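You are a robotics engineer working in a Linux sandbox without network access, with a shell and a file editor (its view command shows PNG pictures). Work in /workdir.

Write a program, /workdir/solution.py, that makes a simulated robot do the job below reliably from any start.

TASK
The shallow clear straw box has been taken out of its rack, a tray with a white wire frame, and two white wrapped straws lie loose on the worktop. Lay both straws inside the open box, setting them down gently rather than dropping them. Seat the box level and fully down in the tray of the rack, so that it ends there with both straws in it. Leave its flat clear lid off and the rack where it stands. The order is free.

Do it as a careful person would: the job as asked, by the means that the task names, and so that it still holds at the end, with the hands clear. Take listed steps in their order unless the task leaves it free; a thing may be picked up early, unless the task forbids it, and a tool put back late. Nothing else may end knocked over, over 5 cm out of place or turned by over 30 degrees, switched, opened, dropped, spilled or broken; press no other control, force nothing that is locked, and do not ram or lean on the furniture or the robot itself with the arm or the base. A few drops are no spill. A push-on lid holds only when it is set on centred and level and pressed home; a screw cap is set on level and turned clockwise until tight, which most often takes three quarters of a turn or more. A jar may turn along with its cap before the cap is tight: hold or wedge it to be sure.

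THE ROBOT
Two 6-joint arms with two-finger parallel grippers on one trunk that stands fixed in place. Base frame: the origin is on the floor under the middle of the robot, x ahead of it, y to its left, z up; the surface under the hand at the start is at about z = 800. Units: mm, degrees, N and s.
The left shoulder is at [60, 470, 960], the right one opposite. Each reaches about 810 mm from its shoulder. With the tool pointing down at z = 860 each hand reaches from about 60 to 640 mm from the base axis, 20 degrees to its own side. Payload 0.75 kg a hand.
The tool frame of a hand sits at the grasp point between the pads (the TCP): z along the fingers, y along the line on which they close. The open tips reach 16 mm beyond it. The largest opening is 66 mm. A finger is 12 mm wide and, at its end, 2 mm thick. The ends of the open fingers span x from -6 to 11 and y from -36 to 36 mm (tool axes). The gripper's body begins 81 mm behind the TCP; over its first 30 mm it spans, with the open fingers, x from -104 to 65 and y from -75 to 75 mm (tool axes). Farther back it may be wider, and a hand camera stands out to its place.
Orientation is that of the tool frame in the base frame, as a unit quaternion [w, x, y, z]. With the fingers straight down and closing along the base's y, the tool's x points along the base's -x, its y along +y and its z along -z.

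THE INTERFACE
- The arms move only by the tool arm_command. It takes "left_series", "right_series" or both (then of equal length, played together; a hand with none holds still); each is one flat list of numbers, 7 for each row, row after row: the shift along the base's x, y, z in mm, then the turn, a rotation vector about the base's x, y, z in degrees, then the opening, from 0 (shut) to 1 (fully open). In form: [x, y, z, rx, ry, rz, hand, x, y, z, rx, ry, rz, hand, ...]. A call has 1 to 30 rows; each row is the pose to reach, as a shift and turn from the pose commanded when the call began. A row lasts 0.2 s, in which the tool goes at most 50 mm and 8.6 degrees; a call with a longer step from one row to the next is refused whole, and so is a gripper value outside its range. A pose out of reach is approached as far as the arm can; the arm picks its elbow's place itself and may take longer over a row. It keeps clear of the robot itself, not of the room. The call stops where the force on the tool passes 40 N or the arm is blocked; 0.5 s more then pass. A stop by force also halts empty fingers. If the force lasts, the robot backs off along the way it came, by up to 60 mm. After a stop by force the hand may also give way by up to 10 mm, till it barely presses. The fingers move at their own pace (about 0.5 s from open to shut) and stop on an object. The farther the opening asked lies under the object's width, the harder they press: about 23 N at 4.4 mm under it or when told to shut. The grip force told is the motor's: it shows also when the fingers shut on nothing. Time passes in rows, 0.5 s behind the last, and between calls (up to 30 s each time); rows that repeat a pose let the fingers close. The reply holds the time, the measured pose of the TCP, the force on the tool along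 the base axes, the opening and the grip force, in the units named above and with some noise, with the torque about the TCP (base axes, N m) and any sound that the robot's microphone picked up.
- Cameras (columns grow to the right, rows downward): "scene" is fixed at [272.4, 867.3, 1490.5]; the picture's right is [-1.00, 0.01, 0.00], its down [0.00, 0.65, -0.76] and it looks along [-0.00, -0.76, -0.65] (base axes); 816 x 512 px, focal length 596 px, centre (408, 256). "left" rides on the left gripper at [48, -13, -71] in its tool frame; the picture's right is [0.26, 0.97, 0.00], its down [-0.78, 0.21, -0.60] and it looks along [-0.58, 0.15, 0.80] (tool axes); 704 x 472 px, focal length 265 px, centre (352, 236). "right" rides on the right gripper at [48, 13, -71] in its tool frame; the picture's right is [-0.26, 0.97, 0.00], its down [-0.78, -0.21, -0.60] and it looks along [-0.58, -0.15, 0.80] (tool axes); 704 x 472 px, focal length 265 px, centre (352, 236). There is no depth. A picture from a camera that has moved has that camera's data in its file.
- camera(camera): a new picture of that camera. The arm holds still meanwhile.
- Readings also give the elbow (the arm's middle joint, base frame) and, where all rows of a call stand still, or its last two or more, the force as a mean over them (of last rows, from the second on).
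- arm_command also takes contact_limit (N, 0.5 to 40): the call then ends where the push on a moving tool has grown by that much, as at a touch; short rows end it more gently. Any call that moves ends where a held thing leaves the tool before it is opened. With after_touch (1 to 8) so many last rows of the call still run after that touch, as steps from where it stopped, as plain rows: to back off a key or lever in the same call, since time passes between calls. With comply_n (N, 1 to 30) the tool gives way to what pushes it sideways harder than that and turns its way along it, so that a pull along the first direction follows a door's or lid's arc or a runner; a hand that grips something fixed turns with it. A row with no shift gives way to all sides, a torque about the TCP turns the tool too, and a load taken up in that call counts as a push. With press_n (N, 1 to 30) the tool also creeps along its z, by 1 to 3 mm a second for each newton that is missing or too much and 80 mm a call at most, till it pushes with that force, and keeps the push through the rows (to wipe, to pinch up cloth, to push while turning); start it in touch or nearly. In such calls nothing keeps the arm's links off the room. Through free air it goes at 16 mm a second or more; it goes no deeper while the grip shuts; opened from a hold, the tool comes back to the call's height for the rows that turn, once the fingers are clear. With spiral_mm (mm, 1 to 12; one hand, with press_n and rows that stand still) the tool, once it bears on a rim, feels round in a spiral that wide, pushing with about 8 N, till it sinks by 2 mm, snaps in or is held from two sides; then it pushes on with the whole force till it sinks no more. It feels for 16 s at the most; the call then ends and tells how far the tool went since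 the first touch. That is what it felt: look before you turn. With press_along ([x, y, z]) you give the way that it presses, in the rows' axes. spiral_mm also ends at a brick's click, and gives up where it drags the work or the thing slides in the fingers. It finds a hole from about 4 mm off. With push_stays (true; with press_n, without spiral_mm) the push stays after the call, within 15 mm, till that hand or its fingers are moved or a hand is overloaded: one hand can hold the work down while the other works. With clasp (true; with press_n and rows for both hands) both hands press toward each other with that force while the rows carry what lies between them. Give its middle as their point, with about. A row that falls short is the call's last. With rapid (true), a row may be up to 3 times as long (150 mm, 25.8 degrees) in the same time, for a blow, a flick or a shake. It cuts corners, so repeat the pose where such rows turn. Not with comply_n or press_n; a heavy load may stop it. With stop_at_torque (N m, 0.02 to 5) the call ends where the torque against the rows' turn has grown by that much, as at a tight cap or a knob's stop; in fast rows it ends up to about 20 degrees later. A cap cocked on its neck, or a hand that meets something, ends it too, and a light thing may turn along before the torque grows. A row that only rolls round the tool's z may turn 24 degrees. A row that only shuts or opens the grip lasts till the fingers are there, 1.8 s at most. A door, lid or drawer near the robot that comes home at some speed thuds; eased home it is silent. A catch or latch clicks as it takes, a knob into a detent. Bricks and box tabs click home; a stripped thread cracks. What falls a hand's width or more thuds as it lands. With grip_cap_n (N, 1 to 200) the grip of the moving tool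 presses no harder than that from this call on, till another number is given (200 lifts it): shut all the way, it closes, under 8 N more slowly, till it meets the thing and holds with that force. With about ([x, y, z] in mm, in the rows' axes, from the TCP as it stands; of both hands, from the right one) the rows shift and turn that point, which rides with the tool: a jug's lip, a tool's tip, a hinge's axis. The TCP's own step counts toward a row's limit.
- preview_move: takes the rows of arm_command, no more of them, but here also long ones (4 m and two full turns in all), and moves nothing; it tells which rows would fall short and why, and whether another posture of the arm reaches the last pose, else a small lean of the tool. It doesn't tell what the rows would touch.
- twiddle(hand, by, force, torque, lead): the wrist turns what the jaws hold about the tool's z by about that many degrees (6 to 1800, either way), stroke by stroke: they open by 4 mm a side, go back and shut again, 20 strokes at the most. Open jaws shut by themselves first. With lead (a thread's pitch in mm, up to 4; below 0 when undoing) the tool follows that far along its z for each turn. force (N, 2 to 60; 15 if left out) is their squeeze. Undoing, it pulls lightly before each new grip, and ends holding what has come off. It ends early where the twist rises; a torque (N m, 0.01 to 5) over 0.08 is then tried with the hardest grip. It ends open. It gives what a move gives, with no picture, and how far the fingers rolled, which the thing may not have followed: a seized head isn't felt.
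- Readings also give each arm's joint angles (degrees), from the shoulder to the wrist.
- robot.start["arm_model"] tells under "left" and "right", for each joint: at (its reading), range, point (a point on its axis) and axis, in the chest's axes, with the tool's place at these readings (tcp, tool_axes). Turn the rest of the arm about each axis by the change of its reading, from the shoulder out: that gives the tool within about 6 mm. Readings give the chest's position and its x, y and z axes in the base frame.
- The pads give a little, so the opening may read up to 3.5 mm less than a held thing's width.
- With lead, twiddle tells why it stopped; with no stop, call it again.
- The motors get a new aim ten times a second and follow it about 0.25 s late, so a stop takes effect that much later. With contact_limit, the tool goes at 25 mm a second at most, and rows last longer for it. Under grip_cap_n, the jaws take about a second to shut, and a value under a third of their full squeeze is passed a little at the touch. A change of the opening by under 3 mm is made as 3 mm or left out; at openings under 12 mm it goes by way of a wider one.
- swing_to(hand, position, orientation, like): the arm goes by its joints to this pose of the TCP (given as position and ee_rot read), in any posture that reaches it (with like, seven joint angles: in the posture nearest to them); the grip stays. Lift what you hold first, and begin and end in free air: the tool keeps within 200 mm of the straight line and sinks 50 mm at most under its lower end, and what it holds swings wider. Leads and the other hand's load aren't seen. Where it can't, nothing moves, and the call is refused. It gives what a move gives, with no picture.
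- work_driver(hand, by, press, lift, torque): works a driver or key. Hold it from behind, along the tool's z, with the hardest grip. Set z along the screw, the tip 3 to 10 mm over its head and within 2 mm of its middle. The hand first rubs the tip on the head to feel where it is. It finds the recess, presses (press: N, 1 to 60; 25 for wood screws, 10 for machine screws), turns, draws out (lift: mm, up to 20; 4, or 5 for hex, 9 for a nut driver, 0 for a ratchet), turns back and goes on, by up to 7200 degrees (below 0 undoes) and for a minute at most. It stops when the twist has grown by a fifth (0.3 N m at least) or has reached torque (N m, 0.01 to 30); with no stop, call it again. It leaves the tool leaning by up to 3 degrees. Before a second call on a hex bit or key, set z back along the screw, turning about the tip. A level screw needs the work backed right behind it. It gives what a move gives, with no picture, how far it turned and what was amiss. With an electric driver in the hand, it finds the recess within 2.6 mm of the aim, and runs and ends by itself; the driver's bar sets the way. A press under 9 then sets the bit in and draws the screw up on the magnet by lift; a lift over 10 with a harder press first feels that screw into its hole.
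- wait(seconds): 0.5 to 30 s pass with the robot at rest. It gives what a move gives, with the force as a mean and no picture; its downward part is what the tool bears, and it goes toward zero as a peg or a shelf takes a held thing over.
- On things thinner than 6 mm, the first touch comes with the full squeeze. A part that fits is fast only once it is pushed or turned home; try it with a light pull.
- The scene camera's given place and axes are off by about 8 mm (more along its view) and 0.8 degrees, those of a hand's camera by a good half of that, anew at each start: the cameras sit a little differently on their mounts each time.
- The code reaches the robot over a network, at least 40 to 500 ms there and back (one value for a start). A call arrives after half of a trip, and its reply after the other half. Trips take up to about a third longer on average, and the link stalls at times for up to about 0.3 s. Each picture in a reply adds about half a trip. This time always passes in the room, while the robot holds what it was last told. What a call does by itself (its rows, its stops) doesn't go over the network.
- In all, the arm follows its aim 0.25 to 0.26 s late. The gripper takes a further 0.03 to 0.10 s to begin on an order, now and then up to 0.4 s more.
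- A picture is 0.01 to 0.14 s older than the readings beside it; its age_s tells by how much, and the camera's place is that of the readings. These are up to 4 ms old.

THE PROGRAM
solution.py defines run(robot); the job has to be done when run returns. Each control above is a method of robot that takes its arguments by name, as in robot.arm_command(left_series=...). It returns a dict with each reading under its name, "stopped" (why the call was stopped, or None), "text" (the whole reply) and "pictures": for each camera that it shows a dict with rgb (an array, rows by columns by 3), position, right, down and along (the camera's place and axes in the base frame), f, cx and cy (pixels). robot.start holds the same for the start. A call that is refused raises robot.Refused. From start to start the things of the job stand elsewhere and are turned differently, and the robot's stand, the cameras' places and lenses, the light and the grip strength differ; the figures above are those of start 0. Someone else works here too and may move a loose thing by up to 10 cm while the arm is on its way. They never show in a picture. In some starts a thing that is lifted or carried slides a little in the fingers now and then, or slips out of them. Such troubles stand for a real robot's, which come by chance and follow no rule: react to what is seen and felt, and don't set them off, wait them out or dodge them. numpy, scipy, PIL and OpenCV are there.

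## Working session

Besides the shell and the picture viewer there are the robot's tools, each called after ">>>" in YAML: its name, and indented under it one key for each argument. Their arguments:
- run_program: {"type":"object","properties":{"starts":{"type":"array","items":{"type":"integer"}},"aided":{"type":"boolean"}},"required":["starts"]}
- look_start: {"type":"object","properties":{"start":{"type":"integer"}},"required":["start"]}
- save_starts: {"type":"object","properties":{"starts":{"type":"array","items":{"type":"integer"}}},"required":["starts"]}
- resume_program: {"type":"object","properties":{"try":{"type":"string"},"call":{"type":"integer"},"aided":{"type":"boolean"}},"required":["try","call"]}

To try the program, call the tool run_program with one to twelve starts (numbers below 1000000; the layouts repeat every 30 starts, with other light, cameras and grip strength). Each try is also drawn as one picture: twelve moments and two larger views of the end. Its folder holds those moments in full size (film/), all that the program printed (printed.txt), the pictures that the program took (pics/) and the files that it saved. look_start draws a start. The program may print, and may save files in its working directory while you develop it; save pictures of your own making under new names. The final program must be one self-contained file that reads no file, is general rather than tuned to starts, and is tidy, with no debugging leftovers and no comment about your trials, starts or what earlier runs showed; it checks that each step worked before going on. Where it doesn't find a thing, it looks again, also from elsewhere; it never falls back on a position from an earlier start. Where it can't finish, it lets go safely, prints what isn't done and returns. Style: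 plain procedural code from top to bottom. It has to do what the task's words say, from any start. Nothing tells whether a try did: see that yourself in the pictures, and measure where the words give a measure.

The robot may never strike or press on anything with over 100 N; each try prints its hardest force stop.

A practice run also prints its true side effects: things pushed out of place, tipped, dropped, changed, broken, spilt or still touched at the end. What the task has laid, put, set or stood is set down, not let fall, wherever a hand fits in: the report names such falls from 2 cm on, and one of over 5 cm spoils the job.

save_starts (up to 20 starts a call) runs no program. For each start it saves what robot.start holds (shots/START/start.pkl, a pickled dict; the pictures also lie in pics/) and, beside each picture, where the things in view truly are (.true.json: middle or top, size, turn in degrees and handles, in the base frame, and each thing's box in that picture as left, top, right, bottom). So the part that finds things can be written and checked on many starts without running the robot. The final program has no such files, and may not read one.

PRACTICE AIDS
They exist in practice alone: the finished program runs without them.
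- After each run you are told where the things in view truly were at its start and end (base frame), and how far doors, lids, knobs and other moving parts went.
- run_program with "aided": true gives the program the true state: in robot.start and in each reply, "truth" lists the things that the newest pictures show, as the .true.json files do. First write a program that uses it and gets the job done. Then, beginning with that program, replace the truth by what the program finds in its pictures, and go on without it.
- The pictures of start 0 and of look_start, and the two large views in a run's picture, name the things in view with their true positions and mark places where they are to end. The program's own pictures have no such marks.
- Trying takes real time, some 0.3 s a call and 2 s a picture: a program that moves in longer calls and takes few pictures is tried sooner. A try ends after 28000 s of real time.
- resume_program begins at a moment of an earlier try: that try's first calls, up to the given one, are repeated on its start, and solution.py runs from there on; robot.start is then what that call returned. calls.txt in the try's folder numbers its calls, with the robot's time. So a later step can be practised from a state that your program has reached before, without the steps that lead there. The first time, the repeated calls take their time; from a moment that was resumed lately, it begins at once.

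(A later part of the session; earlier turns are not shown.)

View /workdir/dev/v1.png

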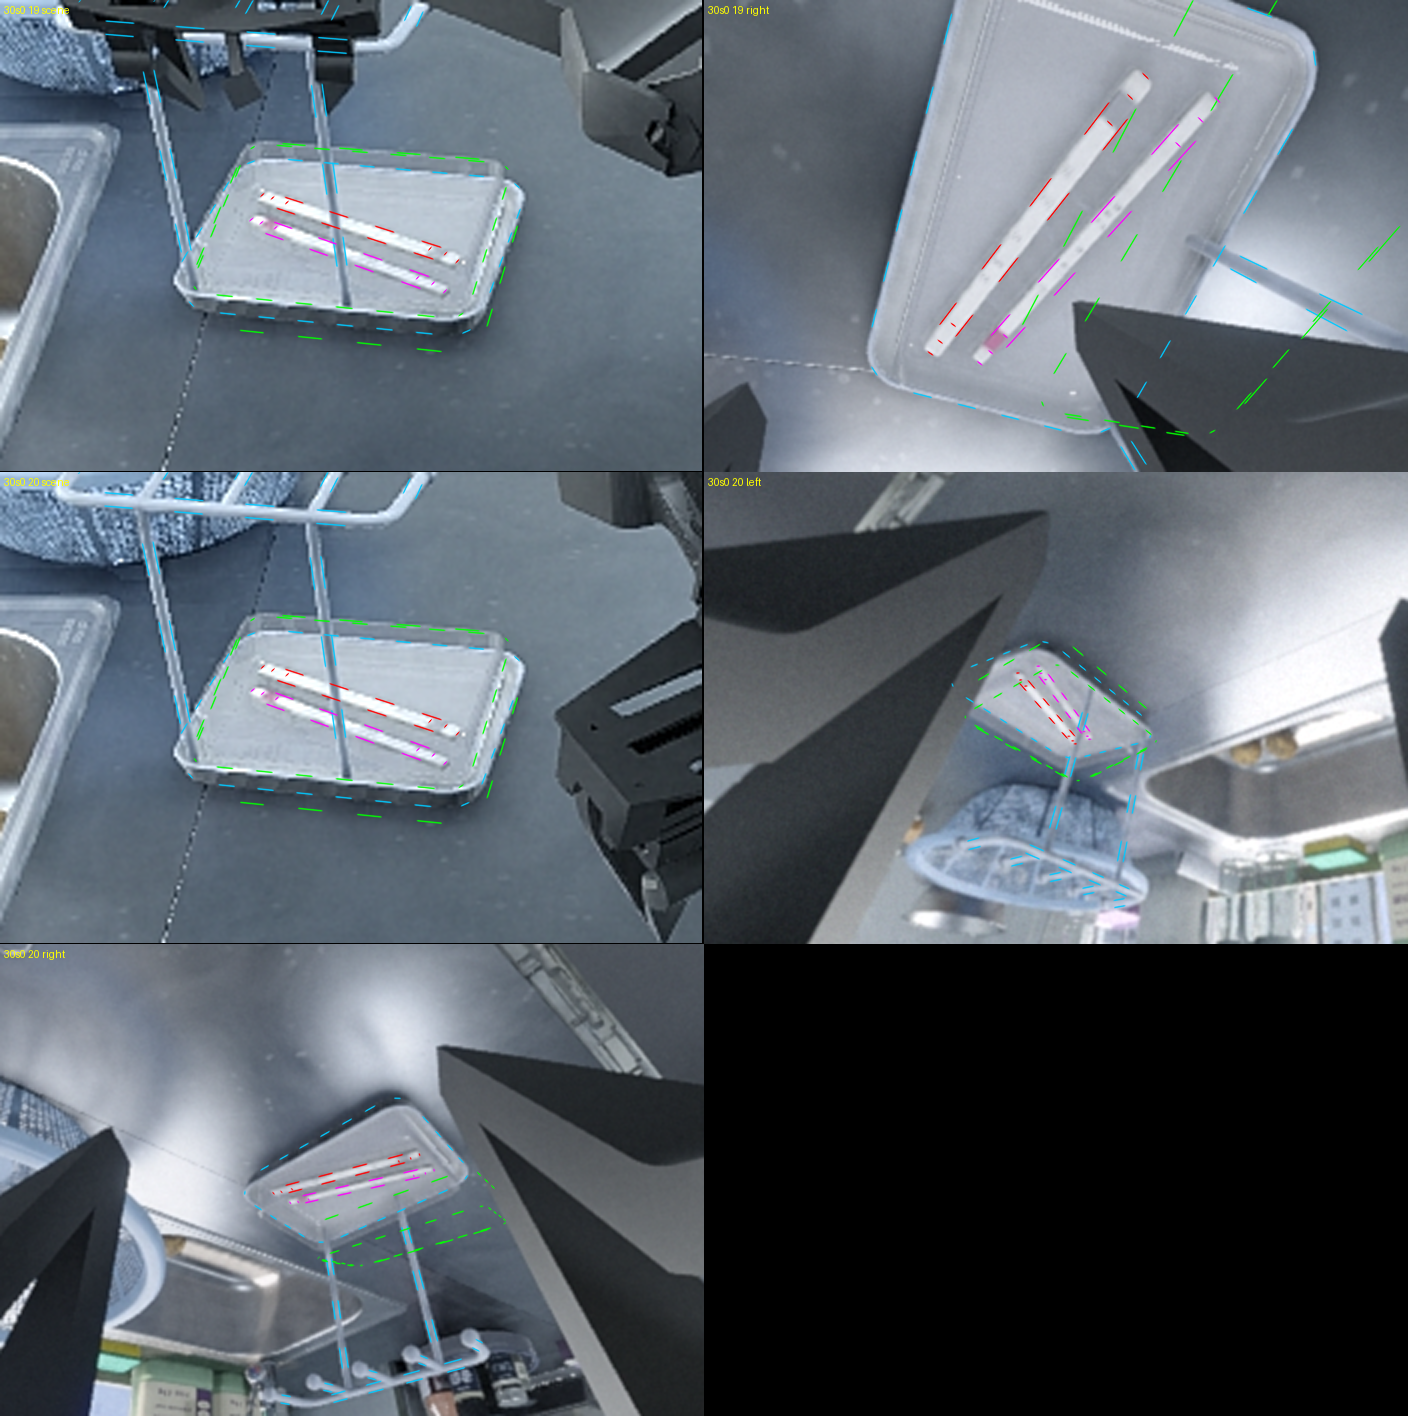

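View /workdir/dev/v.png

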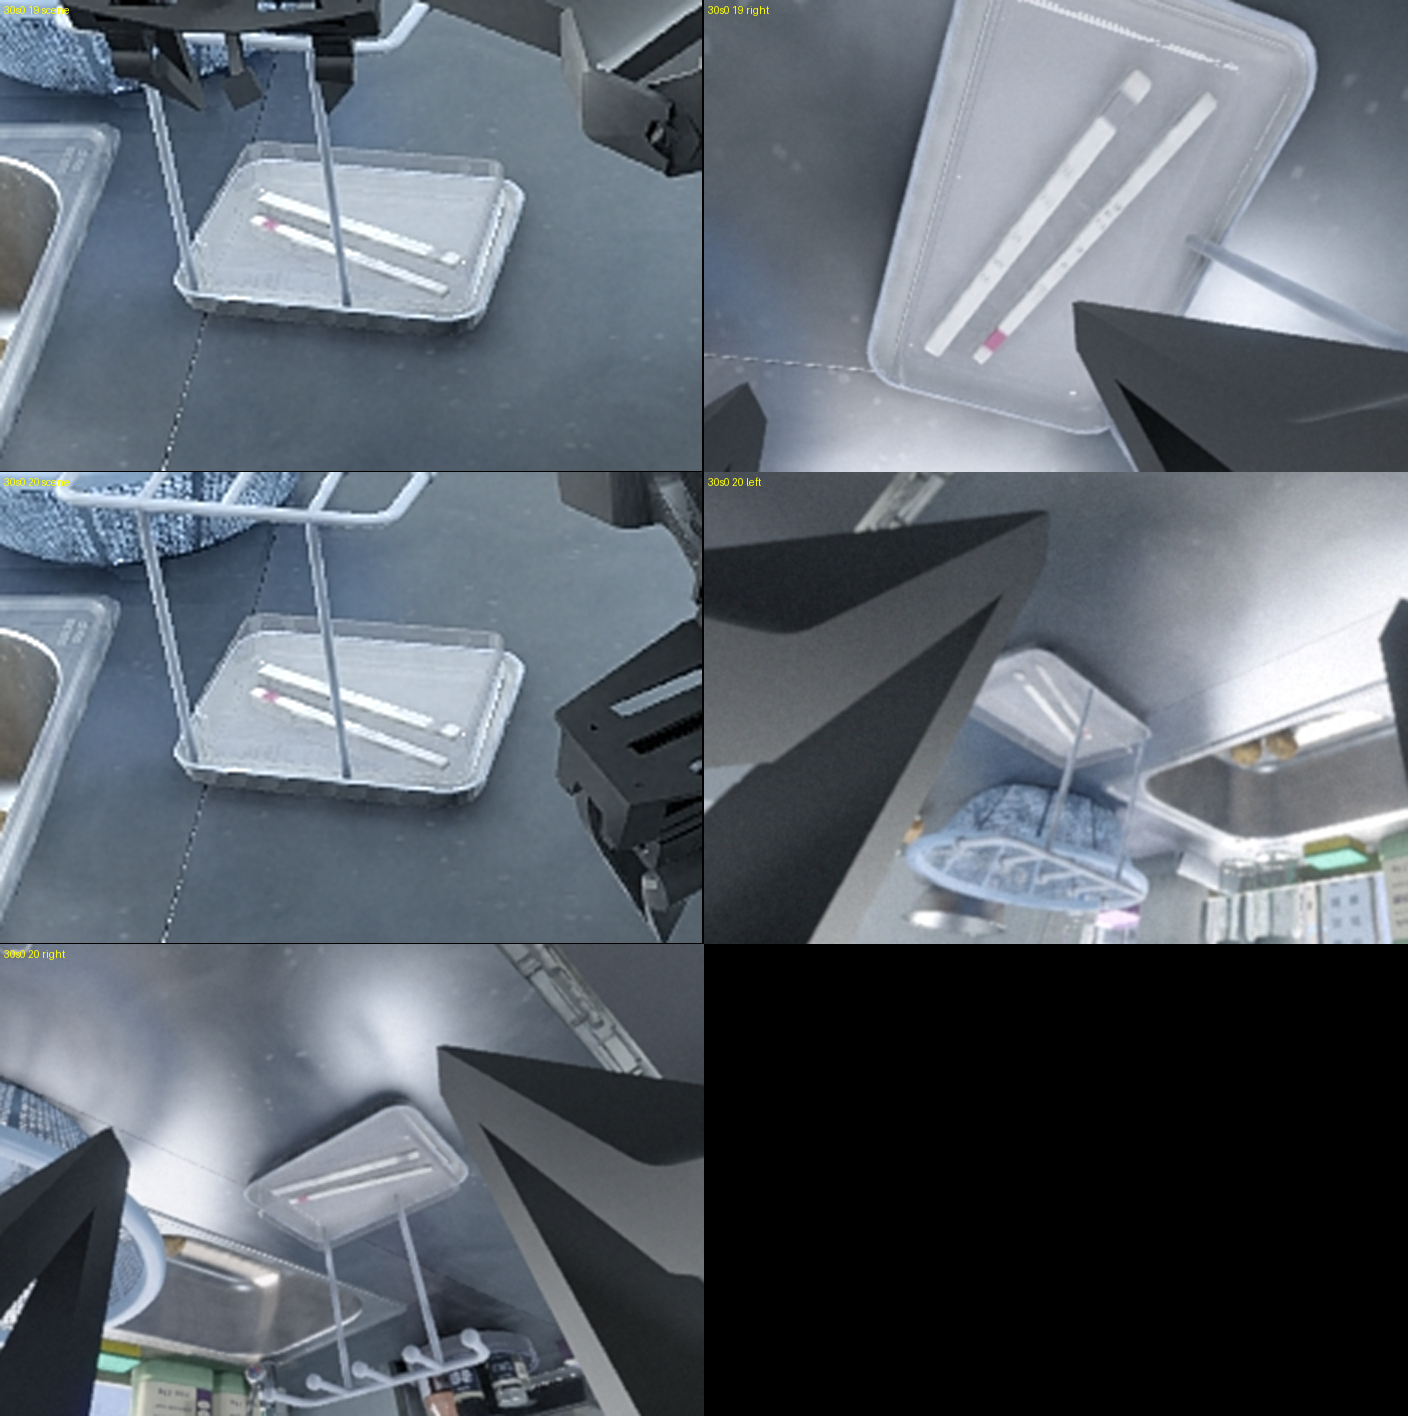

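```bash
cd /workdir && grep -h -B1 -A2 "jaws" runs/030_*/trace.txt runs/024_*/trace.txt | cut -c1-130 | grep -v "^--" | sed -e 's/\[ *[0-9]\{3\}\..*\] *\(err.*F \[[^]]*\]\)\?//' | paste - - - - | cut -c1-200; cat dev/gr1.py | head -60; cat dev/ex2.py dev/ex3.py
```

```text
#27 fingers l 18.1 -> 18.4 0.8 	   jaws [10.71, 10.9] 10.4 8.7 1.8s	#28 pinch 10.90 -> 10.4 8.7 	#29 move l op 11.2 1.7 t 57.2
#78 fingers l 18.1 -> 18.4 0.0 	   jaws [10.71, 10.9] 11.2 2.3 1.3s	#79 pinch 10.90 -> 11.2 2.3 	#80 move l op 11.2 1.5 t 150.7
#27 fingers l 18.1 -> 18.5 0.0 	   jaws [10.81, 10.9] 11.1 2.4 1.4s	#28 pinch 10.90 -> 11.1 2.4 	#29 move l op 11.1 1.7 t 59.2
#84 fingers l 18.1 -> 17.6 0.0 	   jaws [10.91, 10.91] 11.1 1.8 1.3s	#85 pinch 10.91 -> 11.1 1.8 	#86 move l op 11.1 2.0 t 187.9
#26 fingers l 18.1 -> 17.9 0.0 	   jaws [10.21, 10.66] 10.9 3.6 1.5s	#27 pinch 10.66 -> 10.9 3.6 	#28 move l op 10.9 3.5 t 57.7
#74 fingers l 18.1 -> 18.1 0.0 	   jaws [10.41, 10.86] 11.1 3.3 1.4s	#75 pinch 10.86 -> 11.1 3.3 	#76 move l op 11.1 3.2 t 153.2
#29 fingers l 18.1 -> 18.1 0.0 	   jaws [10.41, 10.86] 11.1 2.4 1.0s	#30 pinch 10.86 -> 11.1 2.4 	#31 move l op 11.1 2.8 t 56.1
#88 fingers l 18.1 -> 17.6 0.0 	   jaws [10.91, 10.91] 11.2 0.6 1.1s	#90 fingers l 18.1 -> 18.2 0.1 	   jaws [10.51, 10.9] 11.1 2.4 1.0s
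#91 pinch 10.90 -> 11.1 2.4 	#92 move l op 11.1 2.1 t 167.6	#28 fingers l 18.1 -> 17.8 0.0 	   jaws [11.11, 11.11] 11.5 1.1 1.3s
#30 fingers l 18.1 -> 18.5 0.2 	   jaws [10.81, 10.9] 11.2 1.9 1.2s	#31 pinch 10.90 -> 11.2 1.9 	#32 move l op 11.2 2.1 t 54.1
#79 fingers l 18.1 -> 18.2 0.0 	   jaws [10.51, 10.9] 10.8 2.3 1.2s	#80 pinch 10.90 -> 10.8 2.3 	#81 move l op 10.8 2.2 t 135.7
#137 fingers l 18.1 -> 17.8 0.0 	   jaws [11.11, 11.11] 11.2 1.5 1.0s	#139 fingers l 18.1 -> 18.2 0.1 	   jaws [10.51, 10.9] 10.8 0.3 2.1s
#141 fingers l 17.8 -> 17.8 0.1 	   jaws [10.11, 10.56] 10.5 2.5 1.2s	#142 pinch 10.56 -> 10.5 2.5 	#143 move l op 10.5 2.0 t 240.7
#28 fingers l 18.1 -> 18.2 0.1 	   jaws [10.51, 10.9] 11.0 2.5 1.2s	#29 pinch 10.90 -> 11.0 2.5 	#30 move l op 11.0 3.2 t 52.4
#76 fingers l 18.1 -> 17.5 0.3 	   jaws [10.81, 10.9] 11.0 1.3 1.0s	#78 fingers l 18.0 -> 18.2 0.1 	   jaws [10.51, 10.8] 11.0 2.1 1.2s
#79 pinch 10.80 -> 11.0 2.1 	#80 move l op 11.0 2.8 t 141.4	#19 fingers l 18.1 -> 18.0 0.1 	   jaws [10.31, 10.76] 11.2 2.9 1.3s
#20 pinch 10.76 -> 11.2 2.9 	#21 move l op 11.2 3.0 t 61.8	#51 fingers l 18.1 -> 18.0 0.1 	   jaws [10.31, 10.76] 11.2 2.4 1.1s
#52 pinch 10.76 -> 11.2 2.4 	#53 move l op 11.2 2.8 t 131.6	#21 fingers l 18.1 -> 18.3 0.1 	   jaws [10.61, 10.9] 11.1 2.6 1.2s
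#22 pinch 10.90 -> 11.1 2.6 	#23 move l op 11.1 2.9 t 65.9	#50 fingers l 18.1 -> 18.5 0.1 	   jaws [10.81, 10.9] 11.1 2.3 1.2s
#51 pinch 10.90 -> 11.1 2.3 	#52 move l op 11.1 2.1 t 135.1	#20 fingers l 18.1 -> 17.9 0.1 	   jaws [10.21, 10.66] 10.7 0.0 2.0s
#22 fingers l 17.7 -> 17.6 0.0 	   jaws [9.91, 10.36] 9.1 0.0 1.4s	#24 fingers l 16.1 -> 16.1 0.1 	   jaws [8.41, 8.86] 8.2 0.0 1.5s
#26 fingers l 15.2 -> 15.2 0.0 	   jaws [7.51, 7.96] 8.5 0.0 1.2s	#27 pinch 7.96 -> 8.5 0.0 	#28 fingers l 16.5 -> 16.5 0.0 
#75 fingers l 18.1 -> 18.5 0.7 	   jaws [10.81, 10.9] 10.5 0.1 1.3s	#77 fingers l 17.5 -> 17.6 0.0 	   jaws [9.91, 10.3] 9.0 0.0 1.4s
#79 fingers l 16.0 -> 16.0 0.0 	   jaws [8.31, 8.76] 8.1 0.1 1.5s	#81 fingers l 15.1 -> 15.0 0.1 	   jaws [7.31, 7.76] 8.1 0.0 6.1s
#82 pinch 7.76 -> 8.1 0.0 	#83 fingers l 16.1 -> 16.0 0.0 	#19 fingers l 18.1 -> 18.1 0.0 	   jaws [10.41, 10.86] 11.2 1.8 1.5s
#20 pinch 10.86 -> 11.2 1.8 	#21 move l op 11.2 1.1 t 67.5	#53 fingers l 18.1 -> 18.1 0.1 	   jaws [10.41, 10.86] 11.1 2.6 1.1s
#54 pinch 10.86 -> 11.1 2.6 	#55 move l op 11.1 2.9 t 134.7	#18 fingers l 18.1 -> 17.8 0.1 	   jaws [11.11, 11.11] 11.2 0.5 1.4s
#20 fingers l 18.1 -> 18.2 0.1 	   jaws [10.51, 10.9] 10.8 0.0 1.9s	#22 fingers l 17.8 -> 17.8 0.1 	   jaws [10.11, 10.56] 10.1 2.7 1.1s
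#23 pinch 10.56 -> 10.1 2.7 	#24 move l op 10.1 2.8 t 58.2	#55 fingers l 18.1 -> 18.2 0.1 	   jaws [10.51, 10.9] 10.8 0.1 1.6s
#57 fingers l 17.8 -> 17.5 0.1 	   jaws [10.81, 10.81] 10.5 0.1 1.0s	#59 fingers l 17.5 -> 17.5 0.0 	   jaws [9.81, 10.26] 10.5 0.8 1.2s
#61 fingers l 17.5 -> 17.5 0.0 	   jaws [9.81, 10.26] 9.1 0.2 1.0s	#62 pinch 10.26 -> 9.1 0.2 	#63 fingers l 18.26 -> 18.2 0.1 
#80 fingers l 18.1 -> 17.8 0.1 	   jaws [11.11, 11.11] 10.8 0.0 1.1s	#82 fingers l 17.8 -> 17.8 0.0 	   jaws [10.11, 10.56] 9.8 0.1 1.2s
#84 fingers l 16.8 -> 16.8 0.1 	   jaws [9.11, 9.56] 9.4 0.1 1.0s	#86 fingers l 16.4 -> 16.4 0.1 	   jaws [8.71, 9.16] 8.8 0.0 1.2s
#87 pinch 9.16 -> 8.8 0.0 	#88 fingers l 17.159999999999997 -> 16.1 0.0 	#105 fingers l 18.1 -> 17.8 0.1 	   jaws [11.11, 11.11] 10.8 0.0 1.2s
#107 fingers l 17.8 -> 17.8 0.0 	   jaws [10.11, 10.56] 10.1 0.1 1.1s	#109 fingers l 17.1 -> 17.1 0.0 	   jaws [9.41, 9.86] 10.1 0.0 1.0s
#111 fingers l 17.1 -> 16.8 0.1 	   jaws [10.11, 10.11] 9.4 0.1 1.1s	#112 pinch 10.11 -> 9.4 0.1 	#113 fingers l 18.110000000000003 -> 18.5 0.1 
#131 fingers l 18.1 -> 17.8 0.0 	   jaws [11.11, 11.11] 10.8 0.0 1.1s	#133 fingers l 17.8 -> 17.8 0.0 	   jaws [10.11, 10.56] 10.1 0.2 1.2s
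#135 fingers l 17.1 -> 17.1 0.1 	   jaws [9.41, 9.86] 10.1 0.0 1.0s	#137 fingers l 17.1 -> 17.1 0.4 	   jaws [9.41, 9.86] 10.1 0.1 1.2s
#138 pinch 9.86 -> 10.1 0.1 	#139 fingers l 18.1 -> 18.2 0.1 	#157 fingers l 18.1 -> 17.8 0.0 	   jaws [11.11, 11.11] 10.8 0.1 1.4s
#159 fingers l 17.8 -> 17.8 0.1 	   jaws [10.11, 10.56] 10.1 0.0 1.2s	#161 fingers l 17.1 -> 17.1 0.0 	   jaws [9.41, 9.86] 10.1 0.1 1.2s
#163 fingers l 17.1 -> 17.1 0.1 	   jaws [9.41, 9.86] 10.1 0.1 1.2s	#164 pinch 9.86 -> 10.1 0.1 	#165 fingers l 18.1 -> 17.8 0.0 
#185 fingers l 18.1 -> 17.5 0.0 	   jaws [10.81, 10.9] 10.5 0.1 1.2s	#187 fingers l 17.5 -> 17.5 0.1 	   jaws [9.81, 10.26] 9.1 0.1 1.0s
#189 fingers l 16.1 -> 16.1 0.1 	   jaws [8.41, 8.86] 8.4 0.0 1.2s	#191 fingers l 15.4 -> 15.4 0.0 	   jaws [7.71, 8.16] 8.8 0.1 1.0s
#192 pinch 8.16 -> 8.8 0.1 	#193 fingers l 16.8 -> 16.4 0.1 	#210 fingers l 18.1 -> 18.5 0.9 	   jaws [10.81, 10.9] 10.5 0.3 1.2s
#212 fingers l 17.5 -> 17.5 0.0 	   jaws [9.81, 10.26] 10.5 0.1 1.2s	#214 fingers l 17.5 -> 17.5 0.1 	   jaws [9.81, 10.26] 10.5 0.1 1.0s
#216 fingers l 17.5 -> 16.4 0.1 	   jaws [9.71, 10.16] 9.1 0.0 1.0s	#217 pinch 10.16 -> 9.1 0.0 	#218 fingers l 18.16 -> 18.2 0.0 
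#235 fingers l 18.1 -> 17.8 0.1 	   jaws [11.11, 11.11] 10.8 0.1 1.2s	#237 fingers l 17.8 -> 17.8 0.1 	   jaws [10.11, 10.56] 10.1 0.1 1.2s
#239 fingers l 17.1 -> 17.1 0.1 	   jaws [9.41, 9.86] 10.1 0.2 1.2s	#241 fingers l 17.1 -> 17.1 0.0 	   jaws [9.41, 9.86] 10.1 0.1 1.0s
#242 pinch 9.86 -> 10.1 0.1 	#243 fingers l 18.1 -> 17.8 0.0 	#260 fingers l 18.1 -> 17.8 0.1 	   jaws [11.11, 11.11] 10.8 0.0 1.2s
#262 fingers l 17.8 -> 17.8 0.1 	   jaws [10.11, 10.56] 9.4 0.1 1.2s	#264 fingers l 16.4 -> 16.4 0.0 	   jaws [8.71, 9.16] 9.1 0.0 1.1s
#266 fingers l 16.1 -> 16.1 0.0 	   jaws [8.41, 8.86] 8.4 0.0 1.2s	#267 pinch 8.86 -> 8.4 0.0 	#268 fingers l 16.86 -> 16.4 0.1 
#287 fingers l 18.1 -> 17.8 0.1 	   jaws [11.11, 11.11] 10.8 0.1 1.3s	#289 fingers l 17.8 -> 17.8 0.1 	   jaws [10.11, 10.56] 10.1 0.2 1.2s
#291 fingers l 17.1 -> 17.1 0.2 	   jaws [9.41, 9.86] 10.1 0.0 1.0s	#293 fingers l 17.1 -> 17.1 0.1 	   jaws [9.41, 9.86] 10.1 0.0 1.1s
#294 pinch 9.86 -> 10.1 0.0 	#295 fingers l 18.1 -> 18.2 0.1 	#313 fingers l 18.1 -> 17.8 0.1 	   jaws [11.11, 11.11] 10.8 0.1 1.1s
#315 fingers l 17.8 -> 17.8 0.0 	   jaws [10.11, 10.56] 9.8 0.7 1.2s	#317 fingers l 16.8 -> 16.8 0.1 	   jaws [9.11, 9.56] 9.8 0.0 1.1s
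#319 fingers l 16.8 -> 16.8 0.2 	   jaws [9.11, 9.56] 9.4 0.2 1.0s	#320 pinch 9.56 -> 9.4 0.2 	#321 fingers l 17.560000000000002 -> 17.5 0.1 
#338 fingers l 18.1 -> 17.8 0.1 	   jaws [11.11, 11.11] 10.8 0.1 1.1s	#340 fingers l 17.8 -> 17.8 0.1 	   jaws [10.11, 10.56] 10.1 0.0 1.0s
#342 fingers l 17.1 -> 17.1 0.1 	   jaws [9.41, 9.86] 10.1 0.1 1.2s	#344 fingers l 17.1 -> 17.1 0.0 	   jaws [9.41, 9.86] 10.1 0.2 1.5s
#345 pinch 9.86 -> 10.1 0.2 	#346 fingers l 18.1 -> 17.8 0.0 	#20 fingers l 18.1 -> 18.2 0.1 	   jaws [10.51, 10.9] 10.3 0.2 1.1s
#22 fingers l 17.3 -> 17.5 0.1 	   jaws [9.81, 10.1] 10.3 0.1 1.2s	#24 fingers l 17.3 -> 17.5 0.2 	   jaws [9.81, 10.1] 10.3 0.2 1.2s
#26 fingers l 17.3 -> 17.5 0.1 	   jaws [9.81, 10.1] 10.3 0.1 1.2s	#27 pinch 10.10 -> 10.3 0.1 	#28 fingers l 18.3 -> 18.2 0.2 
#49 fingers l 18.1 -> 18.2 0.0 	   jaws [10.51, 10.9] 11.0 3.2 1.2s	#50 pinch 10.90 -> 11.0 3.2 	#51 move l op 11.0 2.8 t 106.5
#83 fingers l 18.1 -> 17.9 0.0 	   jaws [10.21, 10.66] 11.0 3.5 1.1s	#84 pinch 10.66 -> 11.0 3.5 	#85 move l op 11.0 3.4 t 182.4
#113 fingers l 18.1 -> 17.9 0.1 	   jaws [10.21, 10.66] 11.0 2.5 1.2s	#114 pinch 10.66 -> 11.0 2.5 	#115 move l op 11.0 3.3 t 245
import sys; sys.path.insert(0,'dev')
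from hand0 import *
import vis1,kin
from vis1 import models,world,fit
D=pickle.load(open('dev/D.pkl','rb'));M=models(D)
OFF={12:[1.24,-.97,.46,-4.24,-.46,-1.77],7:[1.16,1.02,-1.37,-1.29,2.89,1.86]}
ims=[]
B=[(-33,33,-75,75,-106,-81),(-104,-20,-24,24,-145,-95),(-26,26,-28,28,-222,-106),(20,65,-28,2,-95,-62)]
for s in (12,7):
    L=pickle.load(open(f'runs/007_start{s}/log.pkl','rb'));T=true_things(L[0][1]['truth'])
    p=L[0][1]['pictures']['scene'];R0,c0=camof(p)
    W=np.vstack([world(M[k],q) for k,q in T])
    f=fit(p,gray(p['rgb']),lambda x:(W-c0-x[:3])@(rot(x[3:6])@R0),np.vstack([M[k] for k,q in T]),np.zeros(6),np.diag([8,8,8,.6,.6,.6])**2,2)
    Rc,cc=rot(f['x'][3:])@R0,c0+f['x'][:3]
    for k,(t,r) in enumerate([v for v in L[1:] if 'scene' in v[1]['pictures']]):
        if k not in (0,2,5): continue
        Rt,t=toolpose(r,'left');q=kin.ik('left',t,Rt)+OFF[s];t,Rt,ax,pt=kin.fk('left',q)
        pj=lambda X:project(p,(X-cc)@Rc)
        u,v=pj(t+[0,0,140]).astype(int);Z=2
        im=np.array(crop(r['pictures']['scene']['rgb'],(u-130,v-160,u+130,v+120),0,Z));im=(255*(im/255.)**.6).astype(np.uint8)
        def box(b,R,t,col):
            C=np.array([[b[i],b[2+j],b[4+k]] for i in (0,1) for j in (0,1) for k in (0,1)])@R.T+t
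            uv=(pj(C)-[u-130,v-160]+.5)*Z
            for i in range(8):
                for j in (1,2,4):
                    if i&j==0: cv2.line(im,tuple(uv[i].astype(int)),tuple(uv[i|j].astype(int)),col,1,cv2.LINE_AA)
        for b,col in zip(B,[(255,0,0),(0,255,0),(255,255,0),(0,255,255)]): box(b,Rt,t,col)
        A=kin.Rz(q[0])@kin.Ry(q[1]+q[2])
        box((-24,24,-28,28,-300,15),A,pt[3],(255,0,255))
        ims.append(im)
sheet(ims,3,'dev/v.png')
def run(robot):
    keep(robot.start,'start')
    S['truth']=robot.start['truth']
    rng=np.random.default_rng(int(robot.start['left_position'][0]*10))
    b=np.array(things('clear straw box')[0]['centre']); b[2]=800
    rk=np.array([t for t in things('cup rack') if 'top' in t][0]['top']); rk[2]=800
    def go(h,p,R,op=1):
        p0,R0=pose(h)
        if np.linalg.norm(Rot.from_matrix(R@R0.T).as_rotvec(degrees=True))>100:
            Rm=Rot.from_rotvec(Rot.from_matrix(R@R0.T).as_rotvec()/2).as_matrix()@R0
            move(robot,h,(p+p0)/2,Rm,op,tag='mid')
        move(robot,h,p,R,op,tag='look',hold=1)
    move(robot,'right',pose('right')[0]+[-30,-30,40],down(),1)
    move(robot,'right',[200,-380,1100],down(),1,tag='park')
    n=0
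    while n<16:
        p=np.array([rng.uniform(200,470),rng.uniform(b[1]+60,b[1]+260),rng.uniform(880,1060)])
        aim=(b+[0,60,0]+rng.normal(size=3)*[40,40,0])-p
        yaw=np.degrees(np.arctan2(aim[1],aim[0]))-15
        if not -130<yaw<60 or np.linalg.norm(aim[:2])>1.1*(p[2]-729) or p[1]<rk[1]+270: continue
        R=down(yaw,-rng.choice([0,0,15,30]))
        if np.linalg.norm(p-R[:,2]*200-[60,470,960])>580: continue
        go('left',p,R);shot(robot,'left');n+=1
    move(robot,'left',[250,400,1100],down(),1,tag='park')
    n=0;k=0
    while n<12 and k<100000:
        k+=1
        p=np.array([rng.uniform(180,420),rng.uniform(rk[1]-330,rk[1]-240),rng.uniform(960,1100)])
        aim=(rk+rng.normal(size=3)*[40,40,0])-p
        yaw=np.degrees(np.arctan2(aim[1],aim[0]))+15
        R=down(yaw,-rng.choice([0,15,30]))
        if np.linalg.norm(p-R[:,2]*200-[60,-470,960])>580 or np.linalg.norm((p-R[:,2]*200-[60,-470,960])[:2])<130 or yaw>120: continue
        go('right',p,R);shot(robot,'right');n+=1
    move(robot,'right',[220,-400,1100],down(45),1,tag='park')
    for dx,dy in ((-120,-60),(-140,20),(-60,-90)):
        go('right',rk+[dx,dy,275],down(30));shot(robot,'right')
    dump()
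def run(robot):
    keep(robot.start,'start')
    rng=np.random.default_rng(int(robot.start['left_position'][0]*10))
    def cmd(h,d,w,n=None,hold=0,op=1.):
        d=np.array(d,float);w=np.array(w,float)
        n=n or int(max(1,np.ceil(np.linalg.norm(d)/30),np.ceil(np.linalg.norm(w)/8)))
        rows=[]
        for i in list(range(1,n+1))+[n]*hold: rows+=[*(d*i/n),*(w*i/n),op]
        r=robot.arm_command(**{h+'_series':[float(x) for x in rows]})
        keep(r,('cmd',h,d,w,n,hold))
        C[h]=(C[h][0]+d,Rot.from_rotvec(w,degrees=True).as_matrix()@C[h][1])
    def to(h,p,R,**kw): cmd(h,np.array(p)-C[h][0],Rot.from_matrix(R@C[h][1].T).as_rotvec(degrees=True),**kw)
    C={h:pose(h) for h in ('left','right')}
    cmd('right',[-30,-30,40],[0,0,0]);to('right',[200,-380,1100],down())
    for c,yaw in (([350,250,920],0),([430,130,900],-60),([260,300,960],40)):
        to('left',c,down(yaw));to('left',c,down(yaw),hold=3)
        for k in range(22):
            s=rng.choice([3,8,25])
            p=C['left'][0]+rng.normal(size=3)*s;p=np.clip(p,np.array(c)-25,np.array(c)+40)
            to('left',p,down(yaw+rng.normal()*s/5,rng.normal()*s/8),hold=int(rng.choice([0,0,2])))
            if k%7==0: cmd('left',[0,0,0],[0,0,0],hold=4)
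    for yaw in (0,-45,-90,-135,45,90):
        to('left',[330,200,930],down(yaw),op=1. if yaw%90==0 else .25);shot(robot,'scene')
    dump()
```

```bash
cd /workdir && for r in 009 010 011 012 013 014 015 016 017 018 019 020 021 022; do echo "== $r"; cut -c1-200 runs/${r}_start15/printed.txt | head -14; done | head -190
```

```text
== 009
0 2 -> 7.5 18.7 54.3 None 
0 3 -> 8.3 5.0 58.6 None 
0 3 -> 7.5 18.4 63.2 None 
0 3 -> 8.2 4.7 67.5 None 
0 4 -> 8.2 5.4 71.8 None 
0 4 -> 8.2 5.4 76.2 None 
0 4 -> 8.2 6.0 80.5 None 
0 5 -> 8.2 6.2 84.8 None 
0 5 -> 8.2 5.4 89.6 None 
0 3 -> 7.0 3.7 93.9 None 
0 6 -> 7.0 3.9 98.2 None 
0 3 -> 7.0 3.2 102.6 None 
0 7 -> 6.5 8.3 107.1 None 
0 3 -> 7.0 4.3 111.6 None 
== 010
[17, 17, 13, 13] 200 -> 12.9 0.1 then 12.9 0.0 52.7
[16, 16, 12, 12] 200 -> 12.1 0.1 then 12.1 0.0 57.0
[15.5, 15.5, 11.5, 11.5] 200 -> 11.2 0.6 then 11.2 1.0 61.5
[15, 15, 11, 11] 200 -> 11.6 0.9 then 11.6 0.2 70.5
[14.5, 14.5, 10.5, 10.5] 200 -> 10.9 0.6 then 11.1 1.2 75.4
[15.5, 15.5, 11.5, 11.5] 200 -> 12.1 0.1 then 12.1 0.0 79.8
[14, 14, 10, 10] 200 -> 10.7 0.8 then 10.0 2.4 84.6
[15.5, 15.5, 11.5, 11.5] 200 -> 11.1 0.1 then 11.1 0.0 88.9
[13.5, 13.5, 9.5, 9.5] 200 -> 9.0 13.5 then 10.0 2.3 93.2
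[15.5, 15.5, 11.5, 11.5] 200 -> 11.1 0.0 then 11.1 0.1 97.3
[13, 13, 9, 9] 200 -> 9.5 5.5 then 9.5 5.1 101.8
[15.5, 15.5, 11.5, 11.5] 200 -> 11.6 0.0 then 11.6 0.0 106.1
[12.5, 12.5, 8.5, 8.5] 200 -> 12.2 0.0 then 8.8 4.1 111.5
[15.5, 15.5, 11.5, 11.5] 200 -> 11.9 0.0 then 11.9 0.1 116.0
== 011
18 10.5 10.9/2.8>10.9/3.1 13.4/0.2>10.9/0.3 10.9/0.7>10.9/0.2 10.9/0.6>10.9/0.1 10.9/0.1>10.9/0.0
30 10.5 10.9/0.0>10.9/0.0 10.9/0.0>10.9/0.1 10.9/0.1>10.9/0.1 10.9/0.0>10.9/0.0 10.9/0.1>10.9/0.1
18 10 10.5/2.3>10.5/2.2 12.9/1.0>10.5/1.3 9.2/12.6>10.4/0.9 10.4/1.2>10.2/0.7 10.4/0.1>10.4/0.0
30 10 10.4/0.9>10.4/0.0 10.5/0.0>10.5/0.1 10.5/0.1>10.5/0.1 10.5/0.0>10.5/0.1 10.5/0.1>10.5/0.0
18 9.5 9.9/3.3>9.9/2.9 8.7/15.0>9.7/1.8 9.9/1.0>9.9/1.3 9.9/0.6>9.9/1.2 9.9/0.7>9.9/0.6
30 9.5 9.7/0.1>9.7/0.0 9.4/0.0>9.4/0.1 8.7/0.1>8.7/0.1 9.4/0.1>9.4/0.0 8.8/0.1>8.8/0.1
18 9 9.7/0.0>9.7/0.0 9.4/0.0>9.4/0.0 8.7/0.0>8.7/0.0 9.4/0.1>9.4/0.0 8.8/0.1>8.8/0.1
== 012
11 13.9:11.2/0.7>11.2/1.1 14.3:11.6/0.4>11.6/0.5 14.5:11.2/0.0>11.2/0.3 14.3:11.2/0.3>11.2/0.4 14.3:11.4/0.1>11.4/0.3 14.5:11.4/0.0>11.4/0.0 14.5:11.4/0.0>11.4/0.1 width 11.8
10.5 13.4:10.9/1.4>10.9/1.3 13.8:10.5/0.0>10.5/0.1 13.6:10.5/0.0>10.5/0.1 13.6:10.5/0.0>10.5/0.0 13.6:10.5/0.0>10.5/0.2 13.6:10.5/0.1>10.5/0.0 13.6:10.5/0.2>10.5/0.0 width 9.3
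10 12.6:9.4/0.0>9.4/0.1 13.3:10.4/0.1>10.4/0.1 13.3:10.4/0.1>10.4/0.1 13.3:10.4/0.1>10.4/0.0 13.3:10.4/0.1>10.4/0.0 13.3:10.4/0.1>10.4/0.1 13.3:10.4/0.1>10.4/0.1 width 9.3
9.5 12.2:10.2/0.1>10.2/0.1 12.2:8.8/0.9>8.8/0.8 12.9:9.9/0.1>9.9/0.0 12.9:9.9/0.0>9.9/0.1 12.8:9.5/0.0>9.5/0.1 12.6:9.2/0.5>9.2/0.0 12.1:10.2/0.1>10.2/0.0 width 9.2
== 013
['stopped', 'text', 'every row is in reach', 'pictures']
== 014
== 015
== 016
== 017
== 018
== 019
== 020
== 021
== 022
Setback: the first straw is not between the fingers
Setback: the first straw is not between the fingers
Setback: the first straw is not between the fingers
Setback: the first straw is not between the fingers
Setback: the first straw is not between the fingers
Setback: the first straw is not between the fingers
Setback: the first straw is not between the fingers
Setback: the first straw is not between the fingers
Setback: the first straw is not between the fingers
Setback: the first straw is not between the fingers
Setback: the first straw is not between the fingers
Setback: the first straw is not between the fingers
Setback: the first straw is not between the fingers
Not done: first straw, second straw, box
```

```bash
cd /workdir && for r in 009 014 015 016 017 018 019 020 021; do echo "== $r $(ls runs/${r}_start15 | tr '\n' ' ')"; head -c 1500 runs/${r}_start15/trace.txt 2>/dev/null | cut -c1-220 | head -14; done | head -150; sed -n 15,40p runs/009_start15/printed.txt; grep -n "" runs/030_start0/calls.txt | sed -n 26,30p | cut -c1-420
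```

```text
== 009 calls.txt film film.png printed.txt solution.py 
== 014 calls.txt film film.png pics printed.txt solution.py trace.txt 
pre 13.9 target 10.9 | 0.9s 11.2/0.7 > 11.2/1.0 width 11.55
pre 17.3 target 11.3 | 1.0s 11.4/0.8 > 11.4/0.6 width 11.50
pre 15.5 target 10.5 | 1.0s 11.1/1.9 > 11.1/2.2 width 11.38
pre 14.1 target 11.1 | 1.4s 11.2/0.9 > 11.2/0.3 width 11.42
pre 17.3 target 11.3 | 0.8s 11.6/0.4 > 11.6/0.3 width 11.38
pre 15.5 target 10.5 | 1.0s 11.1/1.4 > 11.1/1.9 width 11.34
pre 14.1 target 11.1 | 1.4s 11.4/1.4 > 11.4/0.1 width 11.34
pre 17.3 target 11.3 | 0.8s 11.6/0.6 > 11.6/0.4 width 11.36
pre 15.5 target 10.5 | 1.0s 11.1/1.6 > 11.1/1.9 width 11.35
pre 14.1 target 11.1 | 0.9s 11.4/0.6 > 11.2/0.7 width 11.36
pre 17.3 target 11.3 | 1.0s 11.6/0.3 > 11.6/0.6 width 11.30
pre 15.5 target 10.5 | 0.9s 11.1/2.6 > 11.1/2.2 width 11.28
pre 14.1 target 11.1 | 0.8s 11.4/1.1 > 11.2/0.4 width 11.27
pre 17.3 target 11.3 | 1.0s 11.6/0.3 > 11.6/0.3 width 11.27
== 015 calls.txt film film.png pics printed.txt solution.py trace.txt 
pre 17.0 (16.8) target 10.0 | 0.8s 10.9/2.8 > 10.9/3.4 width 11.49
pre 15.0 (14.4) target 10.0 | 1.1s 10.9/3.2 > 11.2/1.4 width 11.36
pre 16.3 (16.0) target 10.3 | 1.1s 11.1/2.0 > 11.1/2.6 width 11.35
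pre 17.0 (16.6) target 10.0 | 1.0s 11.1/3.0 > 11.2/1.5 width 11.43
pre 15.3 (15.2) target 10.3 | 0.8s 11.1/2.5 > 11.1/2.7 width 11.40
pre 16.0 (16.3) target 10.0 | 0.8s 11.1/2.8 > 11.2/0.9 width 11.41
pre 14.3 (14.2) target 10.3 | 0.8s 11.1/1.8 > 11.1/2.6 width 11.27
pre 15.0 (14.8) target 10.0 | 1.0s 11.1/3.0 > 11.2/1.3 width 11.22
pre 16.3 (15.9) target 10.3 | 0.8s 11.1/2.2 > 11.1/2.5 width 11.24
pre 13.9 (14.0) target 9.9 | 0.9s 11.1/3.0 > 11.2/1.3 width 11.31
pre 14.3 (14.7) target 10.3 | 1.3s 11.1/3.3 > 11.1/2.5 width 11.18
pre 17.0 (17.3) target 10.0 | 0.8s 11.1/3.0 > 11.2/1.2 width 11.25
pre 15.3 (15.1) target 10.3 | 1.0s 11.1/2.4 > 11.1/2.2 width 11.29
pre 17.0 (16.8) target 10.0 | 1.0s 11.1/2.9 > 11.2/1.5 width 11.27
== 016 calls.txt film film.png pics printed.txt solution.py trace.txt 
cap 2 pre 17.0 ask 10.1 | 1.1s 10.7/13.2 | 2.2s 10.4/0.0 | 3.9s 10.4/0.0 width 8.55
cap 2 pre 18.4 ask 6.7 | 1.6s 7.1/18.0 | 2.7s 7.1/19.0 | 4.5s 7.1/19.4 width 8.58
cap 2 pre 16.2 ask 7.0 | 1.0s 7.5/10.4 | 2.2s 7.5/10.5 | 3.9s 7.5/10.4 width 8.56
cap 2 pre 16.5 ask 6.9 | 1.1s 7.1/17.2 | 2.3s 7.1/17.1 | 4.1s 7.1/16.8 width 8.57
cap 2 pre 17.2 ask 7.2 | 1.2s 7.5/10.8 | 2.3s 7.5/9.9 | 4.1s 7.5/10.3 width 8.58
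cap 2 pre 17.5 ask 7.1 | 1.3s 6.6/31.0 | 1.7s 5.4/27.0 | 3.5s 5.3/26.4 width 6.63
cap 2 pre 17.2 ask 4.8 | 1.4s 4.9/32.3 | 1.9s 4.1/32.6 | 3.7s 4.1/32.5 width 5.44
cap 2 pre 16.0 ask 3.6 | 1.9s 5.3/3.8 | 3.1s 5.3/4.4 | 4.8s 5.3/3.7 width 5.48
cap 2 pre 17.2 ask 3.6 | 1.3s 5.3/2.5 | 2.6s 5.3/2.3 | 4.4s 5.3/2.3 width 5.46
cap 2 pre 18.4 ask 3.6 | 2.0s 5.1/4.5 | 3.2s 5.1/5.0 | 4.9s 5.1/4.5 width 5.54
cap 2 pre 19.0 ask 3.7 | 1.3s 5.3/2.7 | 2.5s 5.3/3.5 | 4.3s 5.3/3.3 width 5.47
cap 2 pre 16.3 ask 3.6 | 1.4s 5.4/2.4 | 2.6s 5.4/2.2 | 4.3s 5.4/2.6 width 5.47
cap 2 pre 19.4 ask 3.7 | 1.5s 4.1/33.2 | 2.7s 4.1/32.9 | 4.5s 4.1/32.7 width 5.47
cap 2 pre 19.0 ask 3.7 | 2.3s 5.3/4.2 | 3.4s 5.3/4.2 | 5.2s 5.3/4.2 width 5.43
== 017 calls.txt film film.png pics printed.txt solution.py trace.txt 
pre 12.9 ask 11.0 | 1.5s 11.1/1.7 | 3.7s 11.1/2.0 width 11.54
pre 13.1 ask 11.0 | 1.5s 11.2/1.0 | 3.7s 11.2/0.8 width 11.44
pre 12.9 ask 11.0 | 1.5s 10.9/0.0 | 3.7s 10.9/0.1 width 8.68
pre 13.8 ask 11.0 | 1.0s 10.9/0.0 | 3.2s 10.9/0.0 width 8.68
pre 12.9 ask 11.0 | 1.2s 10.5/0.1 | 3.4s 10.5/0.0 width 8.54
pre 13.6 ask 11.0 | 1.0s 10.5/0.0 | 3.2s 10.5/0.0 width 8.58
pre 13.8 ask 11.0 | 1.0s 10.7/0.0 | 3.2s 10.7/0.0 width 8.60
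pre 13.8 ask 11.0 | 1.0s 10.7/0.0 | 3.2s 10.7/0.1 width 8.60
pre 13.4 ask 11.0 | 1.5s 11.4/0.0 | 3.7s 11.4/0.0 width 8.50
pre 13.4 ask 11.0 | 1.5s 11.4/0.0 | 3.7s 11.4/0.0 width 8.54
pre 13.4 ask 11.0 | 1.6s 11.2/0.1 | 3.7s 11.2/0.0 width 8.55
pre 13.3 ask 11.0 | 1.7s 11.2/0.1 | 3.9s 11.2/0.1 width 8.56
pre 13.8 ask 11.0 | 1.0s 10.9/0.0 | 3.2s 10.9/0.0 width 8.51
pre 13.8 ask 11.0 | 1.0s 10.9/0.0 | 3.2s 10.9/0.1 width 8.55
== 018 calls.txt film film.png printed.txt solution.py trace.txt 
13.3 11 1 1.3s 12.9>10.5/0 13.4>11.6/0 13.4>10.5/0 13.4>11.1/0 13.1>11.1/0 12.9>10.9/0 12.9>10.7/0 13.8>10.7/0 13.8>10.7/0 13.8>10.7/0 13.8>10.7/0 13.8>10.7/0
13.3 11 2 1.0s 13.8>10.7/0 13.8>10.7/0 13.8>10.7/0 13.8>10.7/0 13.8>10.7/0 13.8>10.7/0 13.8>10.7/0 13.8>10.7/0 13.8>10.7/0 13.8>10.7/0 13.8>10.7/0 13.8>10.7/0
13.3 11 3 1.2s 13.8>10.7/0 13.8>10.7/0 13.8>10.7/0 13.8>10.7/0 13.8>10.7/0 13.8>10.7/0 13.8>10.7/0 13.8>10.7/0 13.8>10.7/0 13.8>10.7/0 13.8>10.7/0 13.8>10.7/0
13.3 11 4 1.4s 13.8>10.7/0 13.8>10.7/0 13.8>10.7/0 13.8>10.7/0 13.8>10.7/0 13.8>10.7/0 13.8>10.7/0 13.8>10.7/0 13.8>10.7/0 13.8>10.7/0 13.8>10.7/0 13.8>10.7/0
15.5 10.7 1 1.3s 15.6>10.7/0 15.6>10.7/0 15.6>10.7/0 15.6>10.7/0 15.6>10.7/0 15.6>10.7/0 15.6>10.7/0 15.6>10.7/0 15.6>10.7/0 15.6>10.7/0 15.6>10.7/0 15.6>10.7/0
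15.5 10.7 2 1.1s 15.6>10.7/0 15.6>10.7/0 15.6>10.7/0 15.6>10.7/0 15.6>10.7/0 15.6>10.7/0 15.6>10.7/0 15.6>10.7/0 15.6>10.7/0 15.6>10.7/0 15.6>10.7/0 15.6>10.7/0
15.5 10.7 3 1.2s 15.6>10.7/0 15.6>10.7/0 15.6>10.7/0 15.6>10.7/0 15.6>10.7/0 15.6>10.7/0 15.6>10.7/0 15.6>10.7/0 15.6>10.7/0 15.6>10.7/0 15.6>10.7/0 15.6>10.7/0
15.5 10.7 4 1.4s 15.6>10.7/0 15.6>10.7/0 15.6>10.7/0 15.6>10.7/0 15.6>10.7/0 15.6>10.7/0 15.6>10.7/0 15.6>10.7/0 15.6>10.7/0 15.6>10.7/0 15.6>10.7/0 15.6>10.7/0
== 019 calls.txt film film.png printed.txt solution.py trace.txt 
13.0 11 1 13.1>11.2/0@1.4>11.2 12.8>11.2/0@1.4>11.2 12.6>11.6/0@1.4>11.6 12.8>11.4/0@1.3>11.4 12.8>10.5/0@1.4>10.5 12.9>10.9/0@1.3>10.9 12.9>10.9/0@1.3>10.9 12.9>11.1/0@1.3>11.1 12.8>10.5/0@1.3>10.5 12.9>10.9/0@1.3>10.9 
13.0 11 2 12.8>10.7/0@1.6>10.7 12.9>10.9/0@1.5>10.9 13.1>11.1/0@1.5>11.1 13.1>11.1/0@1.5>11.1 12.9>11.1/0@1.6>11.1 12.9>10.9/0@1.5>10.9 12.8>10.9/0@1.0>10.9 12.6>10.5/0@1.5>10.5 12.6>11.4/0@1.1>11.4 12.8>10.7/0@1.5>10.7 
13.0 11 3 12.8>10.7/0@1.2>10.7 12.9>10.9/0@1.2>10.9 12.9>10.9/0@1.2>10.9 12.6>11.6/0@1.2>11.6 12.8>10.5/0@1.2>10.5 12.9>10.9/0@1.2>10.9 12.8>11.4/0@1.3>11.4 12.6>11.6/0@1.2>11.6 12.8>10.9/0@1.2>10.9 13.4>11.4/0@1.3>11.4 
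15.5 10.7 1 16.0>11.1/0@0.8>11.1 15.6>10.7/0@1.3>10.7 15.6>10.7/0@0.8>10.7 15.5>10.5/0@0.8>10.5 15.8>10.9/0@1.4>10.9 15.1>11.1/0@0.8>11.1 15.8>10.9/0@0.8>10.9 16.0>11.1/0@1.3>11.1 15.1>11.1/0@0.8>11.1 15.8>10.9/0@1.3>10.
15.5 10.7 2 15.1>11.1/0@1.0>11.1 15.1>11.1/0@1.1>11.1 15.1>11.1/0@0.9>11.1 16.0>11.1/0@1.0>11.1 15.6>10.7/0@1.0>10.7 15.6>10.7/0@1.0>10.7 15.6>10.5/0@1.0>10.5 15.6>10.7/0@1.0>10.7 15.3>10.4/0@1.0>10.4 16.0>11.1/0@1.1>11.
15.5 10.7 3 15.1>11.1/0@1.2>11.1 15.1>11.1/0@1.2>11.1 15.1>11.1/0@1.2>11.1 15.1>11.1/0@1.2>11.1 15.1>11.1/0@1.2>11.1 15.1>11.1/0@1.3>11.1 15.8>10.9/0@1.2>10.9 15.1>11.1/0@1.3>11.1 15.1>1
== 020 calls.txt film film.png pics printed.txt solution.py trace.txt 
w0 36.37
0 p 19.0 target 11.0 11.2/0.6@0.8 11.2/0.9 11.2/1.7
1 p 17.3 target 10.3 11.1/2.1@1.0 11.1/2.5 11.1/3.1
2 p 17.0 target 11.0 11.2/0.8@1.0 11.2/1.3 11.2/1.1
3 p 18.4 target 10.4 11.1/2.8@1.0 11.1/2.0 11.1/2.4
4 p 19.0 target 11.0 11.2/1.1@1.1 11.2/1.3 11.2/1.1
5 p 18.4 target 10.4 11.1/2.3@1.0 11.1/2.5 11.1/2.5
6 p 17.2 target 10.2 11.1/3.0@0.8 11.2/0.6 11.2/1.4
7 p 19.4 target 10.4 11.1/2.9@1.0 11.1/2.8 11.1/2.5
8 p 19.0 target 11.0 11.2/1.6@0.8 11.2/1.1 11.2/1.1
9 p 19.4 target 10.4 11.1/2.4@0.9 11.1/2.1 11.1/2.1
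10 p 17.2 target 10.2 11.1/2.6@1.0 11.2/1.1 11.2/1.0
11 p 17.3 target 10.3 11.1/2.2@0.8 11.1/2.3 11.1/2.6
12 p 18.0 target 10.0 11.1/3.1@1.0 11.2/0.2 11.2/1.0
== 021 calls.txt film film.png printed.txt solution.py trace.txt 
A 0 p 18.0 11.1/0.2@1.8 11.1/0.6 11.1/0.5 815.9 -0.5
A 1 p 18.0 11.2/0.9@5.6 11.2/0.3 11.2/0.5 816.2 0.0
A 2 p 18.0 11.1/0.4@0.8 11.2/0.3 11.2/0.8 816.3 0.4
A 3 p 18.0 11.2/0.8@5.5 11.2/0.7 11.2/0.6 816.4 -0.6
A 4 p 18.0 11.2/0.7@5.6 11.2/0.3 11.2/1.2 816.3 -0.5
A 5 p 18.0 11.2/0.8@5.6 11.2/0.7 11.2/0.3 817.1 0.4
A 6 p 18.0 11.2/0.1@5.7 11.2/0.3 11.2/0.0 817.1 0.0
A 7 p 18.0 11.2/1.3@5.6 11.2/0.3 11.2/1.1 817.0 0.9
B 0 p 18.0 10.9/2.4@1.2 10.9/2.5 10.9/2.7 817.2 1.2
B 1 p 17.7 11.1/0.9@1.0 11.1/1.2 11.1/1.2 817.1 -0.1
B 2 p 18.0 10.9/2.0@1.2 10.9/2.4 10.9/2.5 817.8 1.1
B 3 p 17.7 11.1/1.3@1.0 11.1/0.8 11.1/1.4 817.0 0.7
B 4 p 18.0 10.9/2.5@1.3 10.9/2.8 10.9/2.3 817.6 -0.9
B 5 p 18.0 10.9/1.8@1.3 10.9/2.1 10.9/2.6 817.6 0.7
0 7 -> 6.0 18.1 116.0 None 
0 3 -> 7.0 3.8 120.5 None 
26:26 51.8 s arm_command
27:27 53.1 s arm_command
28:28 54.9 s arm_command
29:29 57.2 s arm_command
30:30 62.1 s arm_command
```

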